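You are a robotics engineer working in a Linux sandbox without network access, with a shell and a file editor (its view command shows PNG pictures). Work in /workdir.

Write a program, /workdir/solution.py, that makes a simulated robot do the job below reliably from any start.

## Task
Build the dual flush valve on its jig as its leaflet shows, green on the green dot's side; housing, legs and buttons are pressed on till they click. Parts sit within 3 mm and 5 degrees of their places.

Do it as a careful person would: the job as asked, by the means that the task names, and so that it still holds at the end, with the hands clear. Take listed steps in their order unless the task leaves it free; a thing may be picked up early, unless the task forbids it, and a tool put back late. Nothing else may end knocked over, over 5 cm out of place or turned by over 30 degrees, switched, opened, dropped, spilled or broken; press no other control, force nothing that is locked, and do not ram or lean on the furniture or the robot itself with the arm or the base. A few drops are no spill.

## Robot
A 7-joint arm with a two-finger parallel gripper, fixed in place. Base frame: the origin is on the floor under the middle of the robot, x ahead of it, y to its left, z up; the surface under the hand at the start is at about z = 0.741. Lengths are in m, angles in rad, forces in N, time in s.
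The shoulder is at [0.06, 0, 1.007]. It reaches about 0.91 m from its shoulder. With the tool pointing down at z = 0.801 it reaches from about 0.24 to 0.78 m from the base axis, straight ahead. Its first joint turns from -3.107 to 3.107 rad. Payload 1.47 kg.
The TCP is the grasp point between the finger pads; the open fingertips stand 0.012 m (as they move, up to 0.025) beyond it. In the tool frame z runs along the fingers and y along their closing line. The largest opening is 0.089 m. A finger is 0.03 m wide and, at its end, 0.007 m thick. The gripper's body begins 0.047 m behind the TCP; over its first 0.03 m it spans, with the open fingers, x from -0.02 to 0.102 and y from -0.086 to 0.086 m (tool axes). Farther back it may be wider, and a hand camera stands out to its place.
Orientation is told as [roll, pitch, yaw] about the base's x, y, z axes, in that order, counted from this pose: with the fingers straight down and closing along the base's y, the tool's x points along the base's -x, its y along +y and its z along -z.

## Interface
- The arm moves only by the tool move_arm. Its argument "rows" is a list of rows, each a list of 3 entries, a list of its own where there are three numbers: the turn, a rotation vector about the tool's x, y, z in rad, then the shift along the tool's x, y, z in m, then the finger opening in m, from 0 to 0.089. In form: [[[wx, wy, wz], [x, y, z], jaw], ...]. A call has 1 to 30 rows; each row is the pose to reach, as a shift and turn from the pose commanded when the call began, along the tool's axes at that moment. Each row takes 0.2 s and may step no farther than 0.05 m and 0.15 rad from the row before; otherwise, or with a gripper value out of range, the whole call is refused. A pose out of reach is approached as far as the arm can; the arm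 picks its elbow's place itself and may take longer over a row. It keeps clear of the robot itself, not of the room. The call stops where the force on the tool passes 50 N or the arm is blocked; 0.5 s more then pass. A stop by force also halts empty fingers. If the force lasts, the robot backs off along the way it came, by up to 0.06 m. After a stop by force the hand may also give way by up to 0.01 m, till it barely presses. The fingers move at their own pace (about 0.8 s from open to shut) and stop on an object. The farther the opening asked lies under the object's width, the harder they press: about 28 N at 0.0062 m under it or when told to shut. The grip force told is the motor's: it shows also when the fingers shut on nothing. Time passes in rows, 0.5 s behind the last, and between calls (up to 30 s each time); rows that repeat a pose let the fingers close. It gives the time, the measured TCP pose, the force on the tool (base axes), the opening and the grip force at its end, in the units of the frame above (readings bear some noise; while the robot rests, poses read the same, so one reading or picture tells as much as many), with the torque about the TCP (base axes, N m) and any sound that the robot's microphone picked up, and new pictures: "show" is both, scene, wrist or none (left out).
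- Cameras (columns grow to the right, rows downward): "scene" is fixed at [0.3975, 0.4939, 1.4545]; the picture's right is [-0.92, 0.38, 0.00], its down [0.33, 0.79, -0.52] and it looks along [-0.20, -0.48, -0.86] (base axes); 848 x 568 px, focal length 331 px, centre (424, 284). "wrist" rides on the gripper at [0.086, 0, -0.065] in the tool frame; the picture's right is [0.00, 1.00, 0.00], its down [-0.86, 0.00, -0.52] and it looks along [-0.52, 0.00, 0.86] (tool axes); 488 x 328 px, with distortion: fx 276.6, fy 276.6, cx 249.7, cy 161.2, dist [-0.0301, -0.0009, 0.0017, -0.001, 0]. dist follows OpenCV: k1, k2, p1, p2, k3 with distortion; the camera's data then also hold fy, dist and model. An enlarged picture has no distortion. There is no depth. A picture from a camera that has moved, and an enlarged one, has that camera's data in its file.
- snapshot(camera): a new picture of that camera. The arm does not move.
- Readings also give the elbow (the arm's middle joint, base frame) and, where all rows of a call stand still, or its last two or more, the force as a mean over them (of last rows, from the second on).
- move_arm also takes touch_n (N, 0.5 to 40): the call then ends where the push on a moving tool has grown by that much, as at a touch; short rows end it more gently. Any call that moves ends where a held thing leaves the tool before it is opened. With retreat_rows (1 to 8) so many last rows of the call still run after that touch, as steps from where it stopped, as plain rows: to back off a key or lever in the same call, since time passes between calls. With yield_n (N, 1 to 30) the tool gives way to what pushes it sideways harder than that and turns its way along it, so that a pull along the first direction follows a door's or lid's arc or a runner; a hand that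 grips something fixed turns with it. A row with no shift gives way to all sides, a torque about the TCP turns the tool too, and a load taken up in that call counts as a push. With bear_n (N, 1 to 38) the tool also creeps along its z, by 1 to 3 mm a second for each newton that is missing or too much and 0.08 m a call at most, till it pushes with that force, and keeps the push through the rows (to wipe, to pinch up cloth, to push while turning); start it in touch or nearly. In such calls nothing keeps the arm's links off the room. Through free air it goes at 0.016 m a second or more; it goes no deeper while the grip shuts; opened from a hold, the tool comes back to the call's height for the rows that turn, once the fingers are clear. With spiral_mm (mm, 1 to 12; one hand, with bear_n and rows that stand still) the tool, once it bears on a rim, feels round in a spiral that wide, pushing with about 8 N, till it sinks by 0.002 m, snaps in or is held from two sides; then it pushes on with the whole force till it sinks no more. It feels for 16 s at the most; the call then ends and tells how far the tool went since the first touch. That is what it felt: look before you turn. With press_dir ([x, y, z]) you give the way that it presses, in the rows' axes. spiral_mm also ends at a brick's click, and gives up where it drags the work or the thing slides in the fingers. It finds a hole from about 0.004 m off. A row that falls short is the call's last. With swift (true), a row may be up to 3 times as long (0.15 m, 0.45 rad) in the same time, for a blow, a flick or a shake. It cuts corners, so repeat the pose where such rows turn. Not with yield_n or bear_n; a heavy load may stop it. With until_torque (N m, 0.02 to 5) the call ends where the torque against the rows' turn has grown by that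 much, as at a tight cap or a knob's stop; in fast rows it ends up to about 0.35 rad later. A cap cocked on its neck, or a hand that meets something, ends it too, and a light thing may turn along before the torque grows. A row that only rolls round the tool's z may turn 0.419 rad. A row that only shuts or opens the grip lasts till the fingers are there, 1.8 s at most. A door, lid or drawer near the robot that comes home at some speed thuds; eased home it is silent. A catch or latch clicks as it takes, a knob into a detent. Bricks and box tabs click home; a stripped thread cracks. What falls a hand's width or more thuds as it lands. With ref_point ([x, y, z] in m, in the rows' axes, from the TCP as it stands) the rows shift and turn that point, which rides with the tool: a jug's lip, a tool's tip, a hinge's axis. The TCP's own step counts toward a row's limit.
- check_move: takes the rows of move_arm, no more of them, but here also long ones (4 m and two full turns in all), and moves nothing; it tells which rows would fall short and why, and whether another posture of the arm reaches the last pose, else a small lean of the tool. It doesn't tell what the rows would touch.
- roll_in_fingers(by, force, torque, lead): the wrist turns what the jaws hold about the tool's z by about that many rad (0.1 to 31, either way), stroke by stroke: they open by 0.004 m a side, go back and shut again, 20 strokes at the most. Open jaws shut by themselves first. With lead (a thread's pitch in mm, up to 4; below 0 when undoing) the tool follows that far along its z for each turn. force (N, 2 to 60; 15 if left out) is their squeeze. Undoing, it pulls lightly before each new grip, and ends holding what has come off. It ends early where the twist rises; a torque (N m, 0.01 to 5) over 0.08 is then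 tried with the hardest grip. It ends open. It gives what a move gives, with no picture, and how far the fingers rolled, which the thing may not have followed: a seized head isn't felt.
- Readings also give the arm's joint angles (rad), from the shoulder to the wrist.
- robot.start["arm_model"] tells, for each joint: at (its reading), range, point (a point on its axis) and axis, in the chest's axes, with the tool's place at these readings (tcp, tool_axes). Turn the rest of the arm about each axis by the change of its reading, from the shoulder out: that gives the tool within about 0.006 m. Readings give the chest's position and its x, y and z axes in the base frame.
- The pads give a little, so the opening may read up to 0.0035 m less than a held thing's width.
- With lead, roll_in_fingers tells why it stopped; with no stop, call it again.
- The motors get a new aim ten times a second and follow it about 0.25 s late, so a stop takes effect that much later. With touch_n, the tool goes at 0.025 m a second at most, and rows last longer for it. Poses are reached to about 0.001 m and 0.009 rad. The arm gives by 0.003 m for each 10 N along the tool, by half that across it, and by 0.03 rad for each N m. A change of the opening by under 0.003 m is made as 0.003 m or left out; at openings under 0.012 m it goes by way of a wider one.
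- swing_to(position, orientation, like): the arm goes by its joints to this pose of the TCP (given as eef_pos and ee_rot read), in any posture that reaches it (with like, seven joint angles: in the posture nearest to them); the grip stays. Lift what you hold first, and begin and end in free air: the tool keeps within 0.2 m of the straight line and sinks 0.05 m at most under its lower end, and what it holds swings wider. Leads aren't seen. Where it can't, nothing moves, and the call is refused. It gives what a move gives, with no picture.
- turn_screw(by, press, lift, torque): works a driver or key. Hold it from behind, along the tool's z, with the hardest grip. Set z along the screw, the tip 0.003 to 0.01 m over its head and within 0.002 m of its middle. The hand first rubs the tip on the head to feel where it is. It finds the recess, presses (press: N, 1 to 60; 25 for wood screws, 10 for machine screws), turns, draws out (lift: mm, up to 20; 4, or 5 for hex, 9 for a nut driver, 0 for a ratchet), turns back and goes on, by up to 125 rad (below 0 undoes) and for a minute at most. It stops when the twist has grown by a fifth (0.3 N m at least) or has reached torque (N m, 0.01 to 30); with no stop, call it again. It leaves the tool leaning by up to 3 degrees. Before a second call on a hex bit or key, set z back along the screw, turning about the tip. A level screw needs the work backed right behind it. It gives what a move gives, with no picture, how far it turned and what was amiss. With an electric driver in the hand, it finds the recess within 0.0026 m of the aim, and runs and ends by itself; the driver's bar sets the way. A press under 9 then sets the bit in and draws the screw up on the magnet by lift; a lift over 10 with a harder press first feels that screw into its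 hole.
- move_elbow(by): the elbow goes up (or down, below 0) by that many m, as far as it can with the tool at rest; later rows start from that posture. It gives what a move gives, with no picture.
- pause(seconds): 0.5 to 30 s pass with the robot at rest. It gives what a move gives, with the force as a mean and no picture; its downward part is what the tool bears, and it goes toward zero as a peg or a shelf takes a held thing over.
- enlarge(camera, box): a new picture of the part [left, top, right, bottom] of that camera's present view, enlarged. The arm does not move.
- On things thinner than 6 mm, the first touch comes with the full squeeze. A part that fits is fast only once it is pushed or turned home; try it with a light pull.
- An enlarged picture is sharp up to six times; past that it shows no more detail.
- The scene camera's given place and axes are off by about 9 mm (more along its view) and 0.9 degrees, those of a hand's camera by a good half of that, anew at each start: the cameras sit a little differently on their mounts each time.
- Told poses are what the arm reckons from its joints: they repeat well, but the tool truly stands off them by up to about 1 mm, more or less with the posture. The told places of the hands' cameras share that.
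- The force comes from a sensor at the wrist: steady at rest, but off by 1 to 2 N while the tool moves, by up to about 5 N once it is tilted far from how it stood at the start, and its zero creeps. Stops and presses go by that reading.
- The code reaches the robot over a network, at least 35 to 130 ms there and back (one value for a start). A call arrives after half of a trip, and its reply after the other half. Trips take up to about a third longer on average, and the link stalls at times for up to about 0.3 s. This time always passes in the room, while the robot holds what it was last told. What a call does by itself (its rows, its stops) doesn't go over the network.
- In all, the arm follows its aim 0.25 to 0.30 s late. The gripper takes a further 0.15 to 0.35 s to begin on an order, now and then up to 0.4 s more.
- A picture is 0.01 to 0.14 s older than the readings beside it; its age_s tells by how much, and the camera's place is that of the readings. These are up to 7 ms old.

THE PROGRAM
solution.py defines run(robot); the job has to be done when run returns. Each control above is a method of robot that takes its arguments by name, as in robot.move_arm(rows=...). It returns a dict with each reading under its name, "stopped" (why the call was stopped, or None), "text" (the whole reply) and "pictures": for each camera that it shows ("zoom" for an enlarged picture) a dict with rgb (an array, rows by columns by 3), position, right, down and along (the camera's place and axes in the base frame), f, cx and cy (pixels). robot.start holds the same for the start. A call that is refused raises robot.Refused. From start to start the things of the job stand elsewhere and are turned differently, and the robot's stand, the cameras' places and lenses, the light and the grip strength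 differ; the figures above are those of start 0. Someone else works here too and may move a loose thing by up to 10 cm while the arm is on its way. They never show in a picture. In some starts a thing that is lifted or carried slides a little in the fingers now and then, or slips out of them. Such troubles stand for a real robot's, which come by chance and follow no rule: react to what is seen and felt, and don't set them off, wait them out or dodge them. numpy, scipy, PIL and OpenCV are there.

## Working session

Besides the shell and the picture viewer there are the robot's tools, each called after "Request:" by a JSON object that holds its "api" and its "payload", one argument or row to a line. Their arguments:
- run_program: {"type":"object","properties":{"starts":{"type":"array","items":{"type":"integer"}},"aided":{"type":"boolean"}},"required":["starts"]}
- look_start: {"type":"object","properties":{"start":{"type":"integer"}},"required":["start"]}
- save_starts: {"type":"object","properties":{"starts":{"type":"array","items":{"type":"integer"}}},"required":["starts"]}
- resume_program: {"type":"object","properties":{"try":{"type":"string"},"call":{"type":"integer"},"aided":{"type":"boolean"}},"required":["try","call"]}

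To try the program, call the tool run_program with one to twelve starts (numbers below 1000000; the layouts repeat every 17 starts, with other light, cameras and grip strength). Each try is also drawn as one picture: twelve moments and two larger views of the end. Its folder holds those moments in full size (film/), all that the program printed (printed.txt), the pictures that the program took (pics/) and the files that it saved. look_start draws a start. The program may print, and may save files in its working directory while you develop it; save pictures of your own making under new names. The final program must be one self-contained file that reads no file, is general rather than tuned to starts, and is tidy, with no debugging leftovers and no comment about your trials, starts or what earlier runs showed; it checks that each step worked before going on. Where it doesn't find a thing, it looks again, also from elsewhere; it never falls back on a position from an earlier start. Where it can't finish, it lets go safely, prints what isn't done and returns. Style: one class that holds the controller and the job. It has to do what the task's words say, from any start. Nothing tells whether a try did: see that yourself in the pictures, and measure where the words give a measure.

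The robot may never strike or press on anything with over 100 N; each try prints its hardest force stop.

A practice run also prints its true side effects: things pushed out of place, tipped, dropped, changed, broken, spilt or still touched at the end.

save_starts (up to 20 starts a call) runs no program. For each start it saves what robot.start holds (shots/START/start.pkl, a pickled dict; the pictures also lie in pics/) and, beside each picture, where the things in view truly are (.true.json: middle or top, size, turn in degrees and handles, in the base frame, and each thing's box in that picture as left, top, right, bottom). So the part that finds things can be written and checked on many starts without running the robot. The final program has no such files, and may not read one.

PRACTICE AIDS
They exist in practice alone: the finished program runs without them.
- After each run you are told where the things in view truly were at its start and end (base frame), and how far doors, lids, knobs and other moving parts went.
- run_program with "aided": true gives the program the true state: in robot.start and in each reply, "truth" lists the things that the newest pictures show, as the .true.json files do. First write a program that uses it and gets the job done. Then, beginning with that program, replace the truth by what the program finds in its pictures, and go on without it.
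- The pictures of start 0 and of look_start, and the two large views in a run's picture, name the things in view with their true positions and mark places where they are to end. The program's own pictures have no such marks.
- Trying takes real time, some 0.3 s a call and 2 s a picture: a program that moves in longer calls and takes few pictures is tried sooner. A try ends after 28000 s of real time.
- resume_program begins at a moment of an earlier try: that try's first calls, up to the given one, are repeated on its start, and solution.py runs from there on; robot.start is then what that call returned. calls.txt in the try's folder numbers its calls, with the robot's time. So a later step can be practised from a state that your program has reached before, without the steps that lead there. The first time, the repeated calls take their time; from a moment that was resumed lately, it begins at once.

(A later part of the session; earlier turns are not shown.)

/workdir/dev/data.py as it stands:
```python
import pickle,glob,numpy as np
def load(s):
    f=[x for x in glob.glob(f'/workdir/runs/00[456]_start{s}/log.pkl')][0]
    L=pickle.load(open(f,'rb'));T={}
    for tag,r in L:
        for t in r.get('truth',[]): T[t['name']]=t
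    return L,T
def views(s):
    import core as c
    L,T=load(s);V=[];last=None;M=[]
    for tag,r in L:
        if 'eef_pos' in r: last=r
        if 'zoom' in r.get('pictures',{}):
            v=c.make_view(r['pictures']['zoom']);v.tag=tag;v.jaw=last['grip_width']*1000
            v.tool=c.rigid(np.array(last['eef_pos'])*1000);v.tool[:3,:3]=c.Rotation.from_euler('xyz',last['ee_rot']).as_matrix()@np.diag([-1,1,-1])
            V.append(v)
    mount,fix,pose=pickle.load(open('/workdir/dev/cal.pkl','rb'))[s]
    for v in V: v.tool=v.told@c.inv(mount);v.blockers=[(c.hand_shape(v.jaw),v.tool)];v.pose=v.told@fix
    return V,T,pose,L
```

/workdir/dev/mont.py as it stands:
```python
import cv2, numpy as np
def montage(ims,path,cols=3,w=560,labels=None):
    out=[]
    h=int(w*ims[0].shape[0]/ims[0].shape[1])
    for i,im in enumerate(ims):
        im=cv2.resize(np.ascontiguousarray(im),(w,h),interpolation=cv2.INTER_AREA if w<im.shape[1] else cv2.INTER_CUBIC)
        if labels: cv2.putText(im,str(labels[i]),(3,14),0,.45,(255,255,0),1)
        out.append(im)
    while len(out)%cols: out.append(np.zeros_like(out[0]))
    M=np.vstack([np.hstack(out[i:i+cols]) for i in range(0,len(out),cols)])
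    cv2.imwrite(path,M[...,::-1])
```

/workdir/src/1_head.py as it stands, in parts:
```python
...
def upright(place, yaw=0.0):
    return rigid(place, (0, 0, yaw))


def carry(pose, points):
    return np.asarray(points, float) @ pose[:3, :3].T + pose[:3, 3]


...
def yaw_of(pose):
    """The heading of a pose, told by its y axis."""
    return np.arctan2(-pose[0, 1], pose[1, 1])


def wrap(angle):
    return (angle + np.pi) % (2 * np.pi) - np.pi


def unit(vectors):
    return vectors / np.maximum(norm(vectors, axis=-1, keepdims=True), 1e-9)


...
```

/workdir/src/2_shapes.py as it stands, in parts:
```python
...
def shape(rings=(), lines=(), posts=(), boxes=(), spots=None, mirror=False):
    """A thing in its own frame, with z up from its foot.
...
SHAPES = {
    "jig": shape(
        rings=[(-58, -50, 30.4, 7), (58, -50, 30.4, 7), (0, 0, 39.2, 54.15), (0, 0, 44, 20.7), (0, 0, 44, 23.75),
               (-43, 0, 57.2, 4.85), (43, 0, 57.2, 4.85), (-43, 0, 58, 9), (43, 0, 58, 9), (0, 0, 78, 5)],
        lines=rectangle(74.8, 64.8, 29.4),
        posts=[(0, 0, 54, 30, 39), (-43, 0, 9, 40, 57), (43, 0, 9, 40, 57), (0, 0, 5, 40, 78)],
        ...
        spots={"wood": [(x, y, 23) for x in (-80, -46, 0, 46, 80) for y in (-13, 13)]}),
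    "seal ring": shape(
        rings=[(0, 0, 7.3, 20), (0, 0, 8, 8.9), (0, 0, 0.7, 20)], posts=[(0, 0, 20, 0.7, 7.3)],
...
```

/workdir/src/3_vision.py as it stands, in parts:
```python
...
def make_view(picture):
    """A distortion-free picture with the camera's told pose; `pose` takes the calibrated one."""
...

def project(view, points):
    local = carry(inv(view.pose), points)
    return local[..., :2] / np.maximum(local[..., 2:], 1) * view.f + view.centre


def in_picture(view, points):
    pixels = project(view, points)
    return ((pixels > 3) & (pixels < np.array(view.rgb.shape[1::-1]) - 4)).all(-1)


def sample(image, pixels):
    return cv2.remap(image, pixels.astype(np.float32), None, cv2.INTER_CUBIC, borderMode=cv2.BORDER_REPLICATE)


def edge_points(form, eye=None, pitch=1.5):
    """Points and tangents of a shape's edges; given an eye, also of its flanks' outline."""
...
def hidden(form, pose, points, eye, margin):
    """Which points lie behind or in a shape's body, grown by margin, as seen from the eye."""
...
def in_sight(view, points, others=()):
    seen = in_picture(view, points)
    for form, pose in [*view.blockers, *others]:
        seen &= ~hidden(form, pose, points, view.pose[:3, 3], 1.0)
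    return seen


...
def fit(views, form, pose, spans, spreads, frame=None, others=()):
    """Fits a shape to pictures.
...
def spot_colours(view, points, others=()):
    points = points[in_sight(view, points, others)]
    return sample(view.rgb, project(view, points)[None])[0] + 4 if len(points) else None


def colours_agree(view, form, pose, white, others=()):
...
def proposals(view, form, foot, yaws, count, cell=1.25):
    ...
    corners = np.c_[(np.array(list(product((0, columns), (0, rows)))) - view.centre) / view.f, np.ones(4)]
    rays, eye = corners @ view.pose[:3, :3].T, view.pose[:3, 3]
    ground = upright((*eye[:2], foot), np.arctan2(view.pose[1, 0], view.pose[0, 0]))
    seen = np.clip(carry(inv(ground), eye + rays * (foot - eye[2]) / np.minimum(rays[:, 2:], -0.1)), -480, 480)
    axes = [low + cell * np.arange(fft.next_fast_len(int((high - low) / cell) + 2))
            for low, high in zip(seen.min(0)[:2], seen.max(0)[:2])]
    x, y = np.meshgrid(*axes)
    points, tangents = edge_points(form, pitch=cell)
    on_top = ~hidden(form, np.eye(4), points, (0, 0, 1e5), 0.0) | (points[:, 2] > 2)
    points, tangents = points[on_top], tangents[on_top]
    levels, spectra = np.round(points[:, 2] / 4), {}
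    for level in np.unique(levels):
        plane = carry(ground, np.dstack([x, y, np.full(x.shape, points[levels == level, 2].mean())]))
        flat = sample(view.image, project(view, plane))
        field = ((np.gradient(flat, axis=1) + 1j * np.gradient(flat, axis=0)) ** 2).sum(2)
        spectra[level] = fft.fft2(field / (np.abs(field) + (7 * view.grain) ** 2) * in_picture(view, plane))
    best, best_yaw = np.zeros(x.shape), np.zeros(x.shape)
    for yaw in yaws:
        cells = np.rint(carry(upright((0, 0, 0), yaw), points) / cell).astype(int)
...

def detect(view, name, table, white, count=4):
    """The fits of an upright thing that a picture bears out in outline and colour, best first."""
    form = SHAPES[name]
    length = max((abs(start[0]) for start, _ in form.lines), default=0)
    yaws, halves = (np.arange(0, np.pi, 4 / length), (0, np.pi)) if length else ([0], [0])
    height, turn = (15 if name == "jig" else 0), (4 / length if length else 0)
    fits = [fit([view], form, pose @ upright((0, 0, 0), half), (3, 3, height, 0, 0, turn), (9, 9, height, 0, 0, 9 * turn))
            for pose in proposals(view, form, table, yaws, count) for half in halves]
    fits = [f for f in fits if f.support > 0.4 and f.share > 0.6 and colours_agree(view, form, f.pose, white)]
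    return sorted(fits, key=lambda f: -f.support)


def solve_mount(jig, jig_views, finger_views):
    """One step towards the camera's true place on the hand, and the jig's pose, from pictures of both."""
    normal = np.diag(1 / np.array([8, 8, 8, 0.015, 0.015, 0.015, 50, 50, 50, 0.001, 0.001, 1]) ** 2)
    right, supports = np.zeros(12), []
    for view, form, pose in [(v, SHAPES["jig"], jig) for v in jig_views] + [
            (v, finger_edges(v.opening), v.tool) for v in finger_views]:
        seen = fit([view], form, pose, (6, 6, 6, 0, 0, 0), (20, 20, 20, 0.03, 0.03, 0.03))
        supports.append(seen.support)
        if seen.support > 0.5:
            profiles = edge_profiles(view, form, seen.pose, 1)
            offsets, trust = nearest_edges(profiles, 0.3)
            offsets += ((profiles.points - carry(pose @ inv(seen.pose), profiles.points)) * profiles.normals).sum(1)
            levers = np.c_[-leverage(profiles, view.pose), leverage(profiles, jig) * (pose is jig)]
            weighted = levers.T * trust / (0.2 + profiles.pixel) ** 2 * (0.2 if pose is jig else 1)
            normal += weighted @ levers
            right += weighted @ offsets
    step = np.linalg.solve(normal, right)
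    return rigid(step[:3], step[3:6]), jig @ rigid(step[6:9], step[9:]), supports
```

```bash
cd /workdir/dev
cat > t7.py <<'E'
from core import *
from data import *
import time,sys
NM={'seal ring':'seal ring','plunger':'plunger tube','float':'yellow float','ring weight':'ring weight','housing':'valve housing','block':'drilled block','bridge':'black bridge','bezel':'button bezel','green button':'large flush button','blue button':'small flush button'}
kind=sys.argv[1];J=SHAPES['jig']
for s in map(int,sys.argv[2:]):
    V,T,pose,L=views(s);t0=time.time()
    sv=[v for v in V if v.tag=='survey full'][1]
    white=np.median(spot_colours(sv,carry(pose,J.spots['white'])),0);o=[]
    for n,tn in NM.items():
        t=T[tn];good=[0];bad=[(0,0)]
        for v in V:
            if v.tag!='survey '+kind: continue
            for f in detect(v,n,pose[2,3],white,3):
                ok=norm(f.pose[:2,3]-np.array(t['centre'][:2])*1000)<5 and (not SHAPES[n].lines or abs(wrap((yaw_of(f.pose)-np.radians(t['yaw']))*(2 if n=='block' else 1)))<.1)
                if ok: good.append(f.support)
                else: bad.append((f.support,'flip' if norm(f.pose[:2,3]-np.array(t['centre'][:2])*1000)<5 else str(carry(inv(pose),f.pose[:3,3])[:2].round())))
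        b=max(bad)
        o.append(f'{n[:5]} {max(good)*100:.0f}'+(f'/{b[0]*100:.0f}{b[1]}' if b[0]>.5 or b[0]>max(good)-.15 and b[0] else ''))
    print(s,'%.0fs'%(time.time()-t0),' '.join(o),flush=True)
E
export OMP_NUM_THREADS=1; python3 t7.py full 0 1 2 3 4 5 6 7 8 > o1 & python3 t7.py full 9 10 11 12 13 14 15 16 >o2; wait; cat o1 o2
cat > t8.py <<'E'
from core import *
from data import *
from mont import montage
ims=[]
for s in (12,16):
    V,T,pose,L=views(s)
    x,y=np.meshgrid(np.arange(-560,640,1.5),np.arange(420,-330,-1.5));P=carry(pose,np.dstack([x,y,0*x]));im=np.zeros(x.shape+(3,))
    for v in [v for v in V if v.tag=='survey full'][::2]+[[v for v in V if v.tag=='survey full'][1]]:
        m=in_sight(v,P.reshape(-1,3)).reshape(x.shape);im[m]=sample(v.rgb,project(v,P))[m]
    im=np.clip(im,0,255).astype(np.uint8)
    im[(np.abs((x+50)%100-50)<.8)&(y%6<2)|(np.abs((y+50)%100-50)<.8)&(x%6<2)]=255;ims.append(im)
montage(ims,'a.png',2,800)
E
python3 t8.py
```

```text
0 6s seal  94 plung 89 float 92 ring  74/52[185. -64.] housi 87/52[-31. 116.] block 95/80[-432.  -69.] bridg 89 bezel 81/68flip green 84 blue  83
1 5s seal  92 plung 92/66[  33. -114.] float 95 ring  74/56[338. 143.] housi 85 block 88/76[-431.  -74.] bridg 89 bezel 82/68flip green 83 blue  83
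2 6s seal  89 plung 84/61[ 264. -129.] float 94/58[760. -45.] ring  77/60[-139.   83.] housi 82/50[  9. 126.] block 87/80[261.   0.] bridg 77 bezel 81/63flip green 78 blue  0
3 6s seal  87 plung 76 float 78 ring  62/55[  76. -125.] housi 76 block 81/76[-433.  -70.] bridg 85 bezel 76/63flip green 78 blue  81
4 6s seal  84 plung 73/54[-349.  -64.] float 83 ring  52/51[-147.  339.] housi 74 block 85/76[-432.  -65.] bridg 80 bezel 71/62[-64. 118.] green 79 blue  0
5 6s seal  92 plung 63/52[ 247. -182.] float 93 ring  76/59[225. -96.] housi 87/50[-14. 137.] block 73/81[-422.  -15.] bridg 81 bezel 83/67flip green 85 blue  85
6 6s seal  91 plung 81 float 93 ring  65/60[ -7. 377.] housi 76/54[  2. 142.] block 89/76[-433.  -65.] bridg 77 bezel 78/72flip green 0 blue  82
7 6s seal  89 plung 87/63[ 260. -102.] float 94/52[-225.  -41.] ring  78/61[349. -94.] housi 83 block 92/79[205.  52.] bridg 91 bezel 84/69flip green 86 blue  83
8 5s seal  92 plung 89 float 94 ring  73/58[ 151. -125.] housi 84/51[-53. 121.] block 81/78[-432.  -72.] bridg 72 bezel 83/70flip green 84 blue  81
9 6s seal  94 plung 90/59[277.  45.] float 95 ring  80/56[279.  54.] housi 81/58[-51. 115.] block 92/81[238. -36.] bridg 76 bezel 86/71flip green 86 blue  83
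10 5s seal  84 plung 79/55[276. -72.] float 93 ring  68/59[-99. 338.] housi 79 block 90/77[-433.  -66.] bridg 84 bezel 75/71[-50. 119.] green 81 blue  81
11 6s seal  89 plung 78 float 85 ring  75/53[142. -81.] housi 84 block 91/76[-433.  -71.] bridg 85 bezel 82/69flip green 85 blue  83
12 6s seal  95 plung 92 float 96 ring  79/56[  88. -187.] housi 85/65[-40. 132.] block 92/77[-434.  -65.] bridg 92 bezel 88/72flip green 81 blue  84
13 6s seal  83 plung 79/64[279. -82.] float 81 ring  58/58[-146.   93.] housi 73/55[194.  69.] block 74 bridg 64 bezel 74/61flip green 85 blue  78
14 6s seal  93 plung 72/58[-19.  -4.] float 96 ring  80/59[154. 133.] housi 89 block 97/88[166.  20.] bridg 88 bezel 90/73flip green 87 blue  83
15 6s seal  86 plung 71 float 92 ring  66 housi 72 block 83/71[232. -68.] bridg 78 bezel 68/56flip green 80 blue  0
16 6s seal  94 plung 94/55[315. -36.] float 95 ring  87/66[ 185. -103.] housi 82/60[-17. 136.] block 85/76[-434.  -66.] bridg 93 bezel 89/78flip green 87 blue  0
```

View /workdir/dev/a.png

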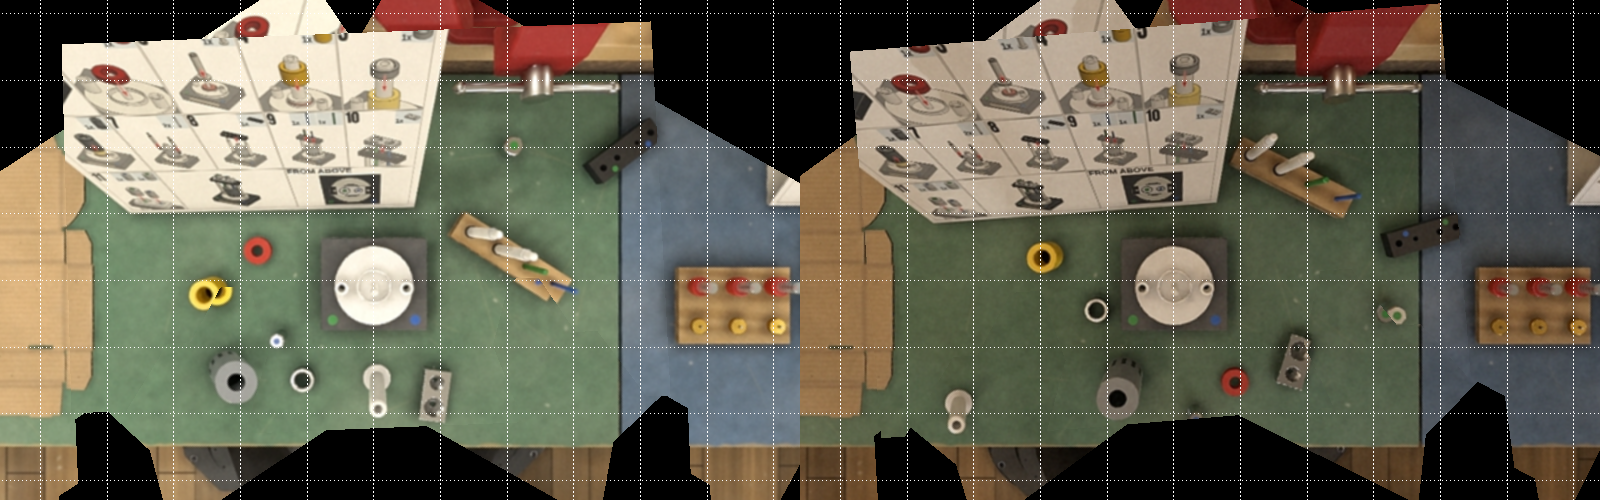

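```bash
cd /workdir; grep -h -E '^(survey|sweep|over)' runs/00[56]_start*/log.txt | awk '{gsub(/[][]/," ");m=0;for(i=3;i<=5;i++){a=$i<0?-$i:$i;if(a>m)m=a}; if(m>1.5)print}' | head -3
python3 - <<'E'
p='src/2_shapes.py';s=open(p).read()
s=s.replace('''    "seal ring": shape(''','''    "leaflet": shape(
        lines=[((-210, 37, 265), (-210, -96, 2)), ((-210, -96, 2), (210, -96, 2)), ((210, -96, 2), (210, 37, 265))],
        boxes=[((-212, z / 2 - 95, z), (212, 97, z + 14)) for z in range(0, 266, 14)]),
    "bench": shape(boxes=[((70, 205, 148), (250, 265, 184)), ((85, 255, 60), (235, 420, 245)),
                          ((-600, 305, 0), (700, 420, 125)), ((265, 320, 0), (700, 420, 300)),
                          ((452, -100, 0), (630, 25, 85)), ((580, 100, 0), (700, 305, 270))]),
    "seal ring": shape(''')
open(p,'w').write(s)
p='src/3_vision.py';s=open(p).read()
s=s.replace('''def project(view''','''def stitch(pictures):
    """Joins enlarged pictures that were taken from one place."""
    f = pictures[0]["f"]
    lows = np.array([(-p["cx"] / p["f"], -p["cy"] / p["f"]) for p in pictures]) * f
    sizes = np.array([np.array(p["rgb"].shape[1::-1]) / p["f"] for p in pictures]) * f
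    size = tuple(((lows + sizes).max(0) - lows.min(0)).astype(int))
    total = 1e-6
    for picture, low in zip(pictures, lows):
        scale, rgb = f / picture["f"], picture["rgb"]
        weight = np.outer(np.bartlett(rgb.shape[0]), np.bartlett(rgb.shape[1]))[..., None]
        placing = np.c_[scale * np.eye(2), low - lows.min(0) + (scale - 1) / 2]
        total = total + cv2.warpAffine(np.dstack([rgb * weight, weight]), placing, size)
    cx, cy = -lows.min(0)
    return {**pictures[0], "rgb": total[..., :3] / total[..., 3:], "cx": cx, "cy": cy}


def project(view''',1)
s=s[:s.index('def detect(')]+'''def detect(view, form, table, white, height_span=0):
    """The fits of an upright thing that a picture bears out in outline and colour, best first."""
    length = max((abs(start[0]) for start, _ in form.lines), default=0)
    turn = 4 / length if length else 0
    yaws, halves = (np.arange(0, np.pi, turn), (0, np.pi)) if length else ([0], [0])
    spans = np.array([3, 3, height_span, 0, 0, turn])
    fits = [fit([view], form, pose @ upright((0, 0, 0), half), spans, 3 * spans)
            for pose in proposals(view, form, table, yaws, 8) for half in halves]
    fits = [f for f in fits if f.support > 0.45 and f.share > 0.6 and colours_agree(view, form, f.pose, white)]
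    return sorted(fits, key=lambda f: -f.support)


def find_leaflet(views, jig):
    """The pose behind the jig at which the leaflet's outline parts bright paper from its surroundings."""
    points, tangents = edge_points(SHAPES["leaflet"], pitch=15)
    inward = np.cross(unit(np.cross(tangents[0], tangents[len(tangents) // 2])), tangents)
    places = np.array(list(product(range(-330, 60, 4), range(165, 260, 3), [0])))
    best = Record(pose=None, support=0.0)
    for yaw in np.arange(-0.2, 0.21, 0.02):
        steps, counts = 0, 0
        for view in views:
            inner, outer = (carry(jig, carry(upright((0, 0, 0), yaw), points + side * inward) + places[:, None])
                            for side in (4, -4))
            bright, dim = (np.maximum(sample(view.rgb, project(view, at)).min(2), 1) for at in (inner, outer))
            seen = in_picture(view, outer)
            steps, counts = steps + (np.clip(2 * np.log(bright / dim), -1, 1) * seen).sum(1), counts + seen.sum(1)
        scores = steps / (counts + 20)
        if scores.max() > best.support:
            best = Record(pose=jig @ upright(places[scores.argmax()], yaw), support=scores.max())
    return best


'''+s[s.index('def solve_mount'):]
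s=s.replace('''    on_top = ~hidden(form, np.eye(4), points, (0, 0, 1e5), 0.0) | (points[:, 2] > 2)
    points, tangents = points[on_top], tangents[on_top]
''','''    points, tangents = points[points[:, 2] > 2], tangents[points[:, 2] > 2]
''')
open(p,'w').write(s)
E
cd dev; cat >> data.py <<'E'
def stitched(s):
    import core as c
    V,T,pose,L=views(s);P=[r['pictures']['zoom'] for t,r in L if t=='survey quad'];out=[]
    for k,w in enumerate([v for v in V if v.tag=='survey full']):
        v=c.make_view(c.stitch(P[4*k:4*k+4]));v.pose=w.pose;v.blockers=w.blockers;out.append(v)
    return out,T,pose,L
E
sed -i "s/=views(s);t0/=stitched(s);t0/; s/sv=\[v for v in V if v.tag=='survey full'\]\[1\]/sv=V[1]/; /if v.tag!=/d; s/detect(v,n,pose\[2,3\],white,3)/detect(v,SHAPES[n],pose[2,3],white)/; s/b\[0\]>.5 or b\[0\]>max(good)-.15/b[0]>max(good)-.12/" t7.py
sed -i "s/^    print(s,/    f=find_leaflet(V,pose);o.append(f'LEAF {f.support:.2f} {(f.pose[:2,3]-np.array(T[\"leaflet\"][\"centre\"][:2])*1000).round()} {np.degrees(yaw_of(f.pose))-T[\"leaflet\"][\"yaw\"]:.0f}')\n    print(s,/" t7.py
export OMP_NUM_THREADS=1; python3 t7.py full 0 1 2 3 4 5 6 7 8 > o1 & python3 t7.py full 9 10 11 12 13 14 15 16 >o2; wait; cat o1 o2
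cat > t8.py <<'E'
from core import *
from data import *
from mont import montage
ims=[]
for s in (12,14):
    V,T,pose,L=views(s);v=make_view(L[0][1]['pictures']['scene']);im=L[0][1]['pictures']['scene']['rgb'].copy()
    f=fit([v],SHAPES['jig'],pose,(25,25,0,0,0,0),(30,30,0,0,0,0));d=f.pose@inv(pose)
    lp=upright(np.r_[np.array(T['leaflet']['centre'][:2])*1000,pose[2,3]],np.radians(T['leaflet']['yaw']))
    segs=[carry(d@lp,l) for l in SHAPES['leaflet'].lines]
    for lo,hi in SHAPES['bench'].boxes:
        C=np.array(list(product(*zip(lo,hi))))
        segs+=[carry(d@pose,C[[i,j]]) for i in range(8) for j in range(i) if (C[i]!=C[j]).sum()==1]
    for g in segs: a,b=project(v,g).astype(int);cv2.line(im,tuple(a),tuple(b),(0,255,255),1)
    ims.append(im[100:500,:560] if s==12 else im[130:530,200:760])
montage(ims,'a.png',2,750)
E
python3 t8.py
```

```text
sweep err  8.9 3.3 0.7     0.4  -5.2 -16.7  q  3.019, -0.265, -0.691, 1.991, -0.276, 0.827, 0.192  None t 9.1  0.4, 0.0, 0.0 
sweep err  11.  -7.7 -0.2     3.5  -2.  -15.1  q  2.129, -0.367, -0.942, 1.983, -0.457, 0.86, 0.305  None t 13.3  0.1, 0.2, -0.1 
survey err    5.5 -12.3   0.3     1.3   1.5 -18.6  q  1.676, -0.524, -1.094, 1.946, -0.695, 0.967, 0.461  None t 16.4  0.0, 0.2, -0.1 
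0 12s seal  90 plung 83 float 92 ring  61/59[188. -66.] housi 86 block 93 bridg 92 bezel 80 green 78 blue  72 LEAF 0.79 [ 0. -2.] 0
1 12s seal  93 plung 92 float 96 ring  76 housi 86 block 87/76[-432.  -73.] bridg 89 bezel 80 green 83 blue  83 LEAF 0.76 [ 3. -2.] -1
2 13s seal  91 plung 78 float 93 ring  58/65[-167.  237.] housi 87 block 80/72[-423.  -18.] bridg 82 bezel 72/62flip green 65 blue  77 LEAF 0.83 [-0.  3.] 0
3 13s seal  86 plung 74 float 85 ring  52/57[  84. -125.] housi 81 block 84/74[194. 313.] bridg 85 bezel 77 green 72 blue  64 LEAF 0.83 [ 1. -3.] 0
4 12s seal  85 plung 75 float 84 ring  60/62[-241.  303.] housi 76 block 72/70[-432.  -65.] bridg 81 bezel 66/56flip green 64 blue  75 LEAF 0.84 [ 2. -1.] 0
5 12s seal  93 plung 72 float 93 ring  76/71[-157.  372.] housi 88 block 85 bridg 84 bezel 80 green 69 blue  80 LEAF 0.83 [ 3. -1.] 0
6 13s seal  93 plung 77 float 91 ring  53/68[-155.  360.] housi 83 block 78/82[-422.  -14.] bridg 80 bezel 74/63flip green 0 blue  71 LEAF 0.75 [-2. -0.] 1
7 13s seal  91 plung 87 float 92 ring  75/64[-198.  152.] housi 85 block 84 bridg 93 bezel 82 green 83 blue  77 LEAF 0.77 [-4.  5.] 1
8 12s seal  86 plung 83 float 92 ring  73/67[-210.  143.] housi 85 block 85/75[-432.  -73.] bridg 80 bezel 82 green 76 blue  86 LEAF 0.79 [-2.  4.] 0
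9 13s seal  93 plung 89 float 95 ring  62/72[-217.  318.] housi 86 block 90/78[210. 313.] bridg 81 bezel 83 green 81 blue  80 LEAF 0.80 [-0. -4.] -0
10 13s seal  87 plung 78 float 89 ring  59/69[-220.  342.] housi 83 block 84/82[-422.  -13.] bridg 85 bezel 71 green 70 blue  67 LEAF 0.73 [ 2. -3.] -0
11 13s seal  89 plung 79 float 89 ring  60/54[158. -79.] housi 88 block 85/84[-420.  -17.] bridg 90 bezel 81 green 88 blue  84 LEAF 0.82 [ 3. -1.] -1
12 13s seal  95 plung 86 float 95 ring  65/73[-182.  326.] housi 88 block 86/81[-422.  -14.] bridg 94 bezel 84 green 84 blue  78 LEAF 0.81 [-0. -3.] 0
13 13s seal  84 plung 73 float 86 ring  53/56[-118.  251.] housi 74 block 63/69[242.  53.] bridg 67 bezel 75 green 80 blue  76 LEAF 0.80 [1. 1.] 0
14 12s seal  95 plung 74 float 94 ring  64/71[-137.  356.] housi 86 block 96/86[166.  20.] bridg 92 bezel 86 green 80 blue  70 LEAF 0.75 [3. 0.] 1
15 12s seal  88 plung 72 float 85 ring  60/56[-116.  267.] housi 77 block 87 bridg 78 bezel 65 green 71 blue  71 LEAF 0.84 [ 1. -1.] -0
16 13s seal  94 plung 91 float 95 ring  75/70[-185.  320.] housi 84 block 83/84[-422.  -14.] bridg 93 bezel 88 green 88 blue  0 LEAF 0.81 [-0.  0.] 0
```

View /workdir/dev/a.png

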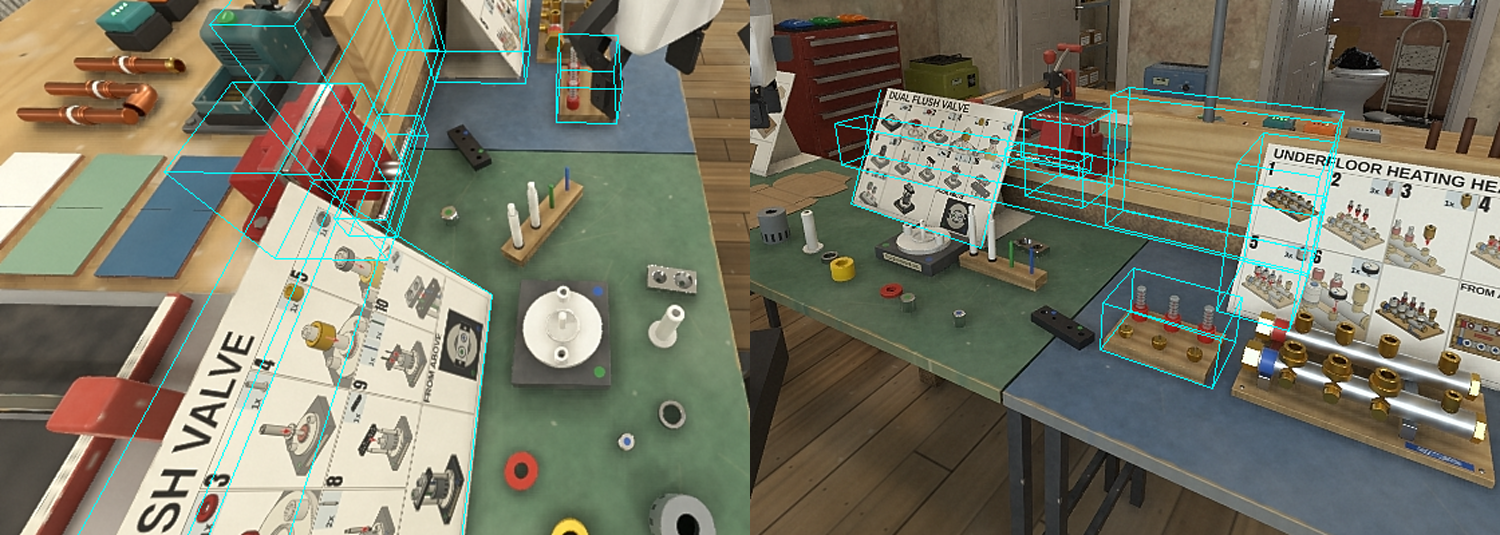

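```bash
cd /workdir && ls && ls src dev
```

```text
dev
pics
runs
shots
solution.py
src
start0
dev:
a.png
b.png
c.png
cal.pkl
core.py
data.py
explore1.py
explore2.py
h6.pkl
leaf.png
m0.png
m1.png
m2.png
m3.png
meas.py
meas2.py
mont.py
o1
o2
t1.py
t2.py
t3.py
t4.py
t5.py
t6.py
t7.py
t8.py
tab.py

src:
1_head.py
2_shapes.py
3_vision.py
```

```bash
cd /workdir && cat src/1_head.py src/2_shapes.py
```

```text
"""Builds the dual flush valve on its jig, in the order of its leaflet.

Things are found and measured by fitting edge models to the hand camera's pictures.
Lengths are in mm, angles in rad, and poses are 4 x 4 matrices.
"""
from itertools import product
from types import SimpleNamespace as Record

import cv2
import numpy as np
from numpy.linalg import inv, norm
from scipy import fft, ndimage
from scipy.spatial.transform import Rotation


# ---------------------------------------------------------------- geometry

def rigid(shift=(0, 0, 0), turn=(0, 0, 0)):
    pose = np.eye(4)
    pose[:3, :3] = Rotation.from_rotvec(turn).as_matrix()
    pose[:3, 3] = shift
    return pose


def upright(place, yaw=0.0):
    return rigid(place, (0, 0, yaw))


def carry(pose, points):
    return np.asarray(points, float) @ pose[:3, :3].T + pose[:3, 3]


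def twist(pose):
    """The shift and the rotation vector of a pose, as six numbers."""
    return np.r_[pose[:3, 3], Rotation.from_matrix(pose[:3, :3]).as_rotvec()]


def raised(pose, by):
    return rigid((0, 0, by)) @ pose


def yaw_of(pose):
    """The heading of a pose, told by its y axis."""
    return np.arctan2(-pose[0, 1], pose[1, 1])


def wrap(angle):
    return (angle + np.pi) % (2 * np.pi) - np.pi


def unit(vectors):
    return vectors / np.maximum(norm(vectors, axis=-1, keepdims=True), 1e-9)


def circle(x, y, z, radius, count):
    angles = np.linspace(0, 2 * np.pi, count, endpoint=False)
    return np.c_[x + radius * np.cos(angles), y + radius * np.sin(angles), np.full(count, z)]


def rectangle(half_x, half_y, z):
    corners = [(-half_x, -half_y, z), (half_x, -half_y, z), (half_x, half_y, z), (-half_x, half_y, z)]
    return list(zip(corners, corners[1:] + corners[:1]))


# ---------------------------------------------------------------- shapes

def shape(rings=(), lines=(), posts=(), boxes=(), spots=None, mirror=False):
    """A thing in its own frame, with z up from its foot.

    rings (x, y, z, radius) and lines (from, to) are its edges; posts (x, y, radius, low, high) and
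    boxes (low corner, high corner) its body; spots are points by their colour. The flanks of a
    mirror-bright thing show its surroundings and give no edges.
    """
    return Record(rings=rings, lines=lines, posts=posts, boxes=boxes, spots=spots or {}, mirror=mirror)


def rod_shape(radius, colour):
    return shape(rings=[(0, 0, 71.8, radius), (0, 0, 1.2, radius)], posts=[(0, 0, radius, 1.2, 71.8)],
                 spots={colour: [(0, 0, z) for z in (30, 40, 50, 60, 70)]})


def button_shape(radius, colour):
    return shape(rings=[(0, 0, 24, radius - 1.5), (0, 0, 24.2, 0.45 * radius), (0, 0, 22.4, radius)],
                 posts=[(0, 0, radius, 0, 22.4)], mirror=True,
                 spots={colour: circle(0, 0, 24, 0.15 * radius, 5)})


SHAPES = {
    "jig": shape(
        rings=[(-58, -50, 30.4, 7), (58, -50, 30.4, 7), (0, 0, 39.2, 54.15), (0, 0, 44, 20.7), (0, 0, 44, 23.75),
               (-43, 0, 57.2, 4.85), (43, 0, 57.2, 4.85), (-43, 0, 58, 9), (43, 0, 58, 9), (0, 0, 78, 5)],
        lines=rectangle(74.8, 64.8, 29.4),
        posts=[(0, 0, 54, 30, 39), (-43, 0, 9, 40, 57), (43, 0, 9, 40, 57), (0, 0, 5, 40, 78)],
        boxes=[((-75, -65, 0), (75, 65, 29.5))],
        spots={"green": circle(-58, -50, 30, 3, 5), "blue": circle(58, -50, 30, 3, 5),
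               "white": circle(0, 0, 40, 31, 12)}),
    "block": shape(
        lines=rectangle(90, 20, 23), boxes=[((-90, -20, 0), (90, 20, 23))],
        spots={"wood": [(x, y, 23) for x in (-80, -46, 0, 46, 80) for y in (-13, 13)]}),
    "leaflet": shape(
        lines=[((-210, 37, 265), (-210, -96, 2)), ((-210, -96, 2), (210, -96, 2)), ((210, -96, 2), (210, 37, 265))],
        boxes=[((-212, z / 2 - 95, z), (212, 97, z + 14)) for z in range(0, 266, 14)]),
    "bench": shape(boxes=[((70, 205, 148), (250, 265, 184)), ((85, 255, 60), (235, 420, 245)),
                          ((-600, 305, 0), (700, 420, 125)), ((265, 320, 0), (700, 420, 300)),
                          ((452, -100, 0), (630, 25, 85)), ((580, 100, 0), (700, 305, 270))]),
    "seal ring": shape(
        rings=[(0, 0, 7.3, 20), (0, 0, 8, 8.9), (0, 0, 0.7, 20)], posts=[(0, 0, 20, 0.7, 7.3)],
        spots={"red": circle(0, 0, 8, 14.5, 8)}),
    "plunger": shape(
        rings=[(0, 0, 83.6, 11), (0, 0, 85, 5.55), (0, 0, 4, 20)],
        posts=[(0, 0, 20, 0, 4), (0, 0, 11, 4, 83.6)],
        spots={"white": np.r_[circle(0, 0, 85, 8, 6), circle(0, 0, 4, 16, 6)]}),
    "float": shape(
        rings=[(0, 0, 29.1, 21), (0, 0, 28.5, 11.6), (0, 0, 1, 21)], posts=[(0, 0, 21, 1, 28.5)],
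        spots={"yellow": circle(0, 0, 30, 16.5, 8)}),
    "ring weight": shape(
        rings=[(0, 0, 12, 16.4), (0, 0, 12, 12.9)], posts=[(0, 0, 17, 0, 11.4)], mirror=True,
        spots={"grey": circle(0, 0, 12, 14.6, 8)}),
    "housing": shape(
        rings=[(0, 0, 64.1, 28), (0, 0, 64.4, 11.7), (0, 0, 0.5, 28)], posts=[(0, 0, 28, 0.5, 64.1)],
        spots={"grey": circle(0, 0, 65, 20, 8)}),
    "leg": shape(
        rings=[(0, 0, 118.3, 4.6), (0, 0, 105, 7), (0, 0, 18.5, 9), (0, 0, 15.5, 9), (0, 0, 1.5, 4.5)],
        posts=[(0, 0, 4.5, 1.5, 15), (0, 0, 9, 15.5, 18.5), (0, 0, 7, 19, 105), (0, 0, 4.6, 106, 118.3)],
        spots={"white": [(0, 0, z) for z in (50, 70, 90, 110, 119)]}),
    "bridge": shape(
        rings=[(-43, 0, 16, 5.05), (43, 0, 16, 5.05), (-18, 0, 16, 4.5), (18, 0, 16, 3.5),
               (-30, -11, 16.2, 4), (30, -11, 16.2, 4)],
        lines=rectangle(56, 18, 16), boxes=[((-56, -18, 0), (56, 18, 16))],
        spots={"green": circle(-30, -11, 16, 1, 5), "blue": circle(30, -11, 16, 1, 5)}),
    "green rod": rod_shape(4, "green"),
    "blue rod": rod_shape(3, "blue"),
    "bezel": shape(
        rings=[(-18, 0, 13, 14.5), (18, 0, 13, 11), (-18, 0, 3, 4.6), (18, 0, 3, 3.6)],
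        lines=rectangle(37, 19, 13), boxes=[((-37, -19, 0), (37, 19, 3))], mirror=True,
        spots={"grey": [(x, y, 13) for x in (-32, 2, 32) for y in (-14, 14)]}),
    "green button": button_shape(13.5, "green"),
    "blue button": button_shape(10, "blue"),
}

# Bounds of log(red / green) and log(blue / green) in a white-balanced picture.
COLOURS = {
    "red": ((0.55, 9), (-9, 0.3)), "yellow": ((0, 0.45), (-9, -0.6)), "wood": ((0.08, 0.6), (-1, -0.15)),
    "green": ((-9, -0.3), (-9, -0.3)), "blue": ((-9, -0.12), (0.25, 9)),
    "white": ((-0.13, 0.13), (-0.16, 0.16)), "grey": ((-0.19, 0.2), (-0.2, 0.3)),
}


def fingertip(opening):
    """How far the fingertips stand beyond the TCP; they swing on links."""
    return np.sqrt(54.7 ** 2 - (opening / 2 - 9.5) ** 2) - 29.7


def finger_edges(opening):
    """The fingertips' edges as the hand camera sees them, in the tool frame."""
    half, tip = opening / 2, fingertip(opening)
    lines = np.array([((16, half + 2, tip - 2.75), (16, half + 7, tip - 2.75)),
                      ((16, half + 7.05, tip - 3), (16, half + 7.05, tip - 19)),
                      ((12, half, tip - 1.7), (-12, half, tip - 1.7)),
                      ((-15, half, tip - 5), (-15, half, tip - 22))])
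    return shape(lines=[*lines, *(lines * (1, -1, 1))])


def hand_shape(opening):
    """The fingers, their links, the gripper's body and the camera, in the tool frame."""
    half, tip = opening / 2, fingertip(opening)
    side = [((-16, half, tip - 42), (16, half + 7.5, tip)),
            ((-13, half + 5, tip - 50), (13, half + 16, tip - 20)),
            ((-18, half, -70), (18, half + 25, tip - 42)),
            ((-15, half, -110), (15, max(half + 44, 56), tip - 58))]
    other_side = [((low[0], -high[1], low[2]), (high[0], -low[1], high[2])) for low, high in side]
    body = [((-24, -52, -75), (24, 52, -47)), ((-58, -55, -290), (45, 55, -75))]
    return shape(boxes=side + other_side + body)
```

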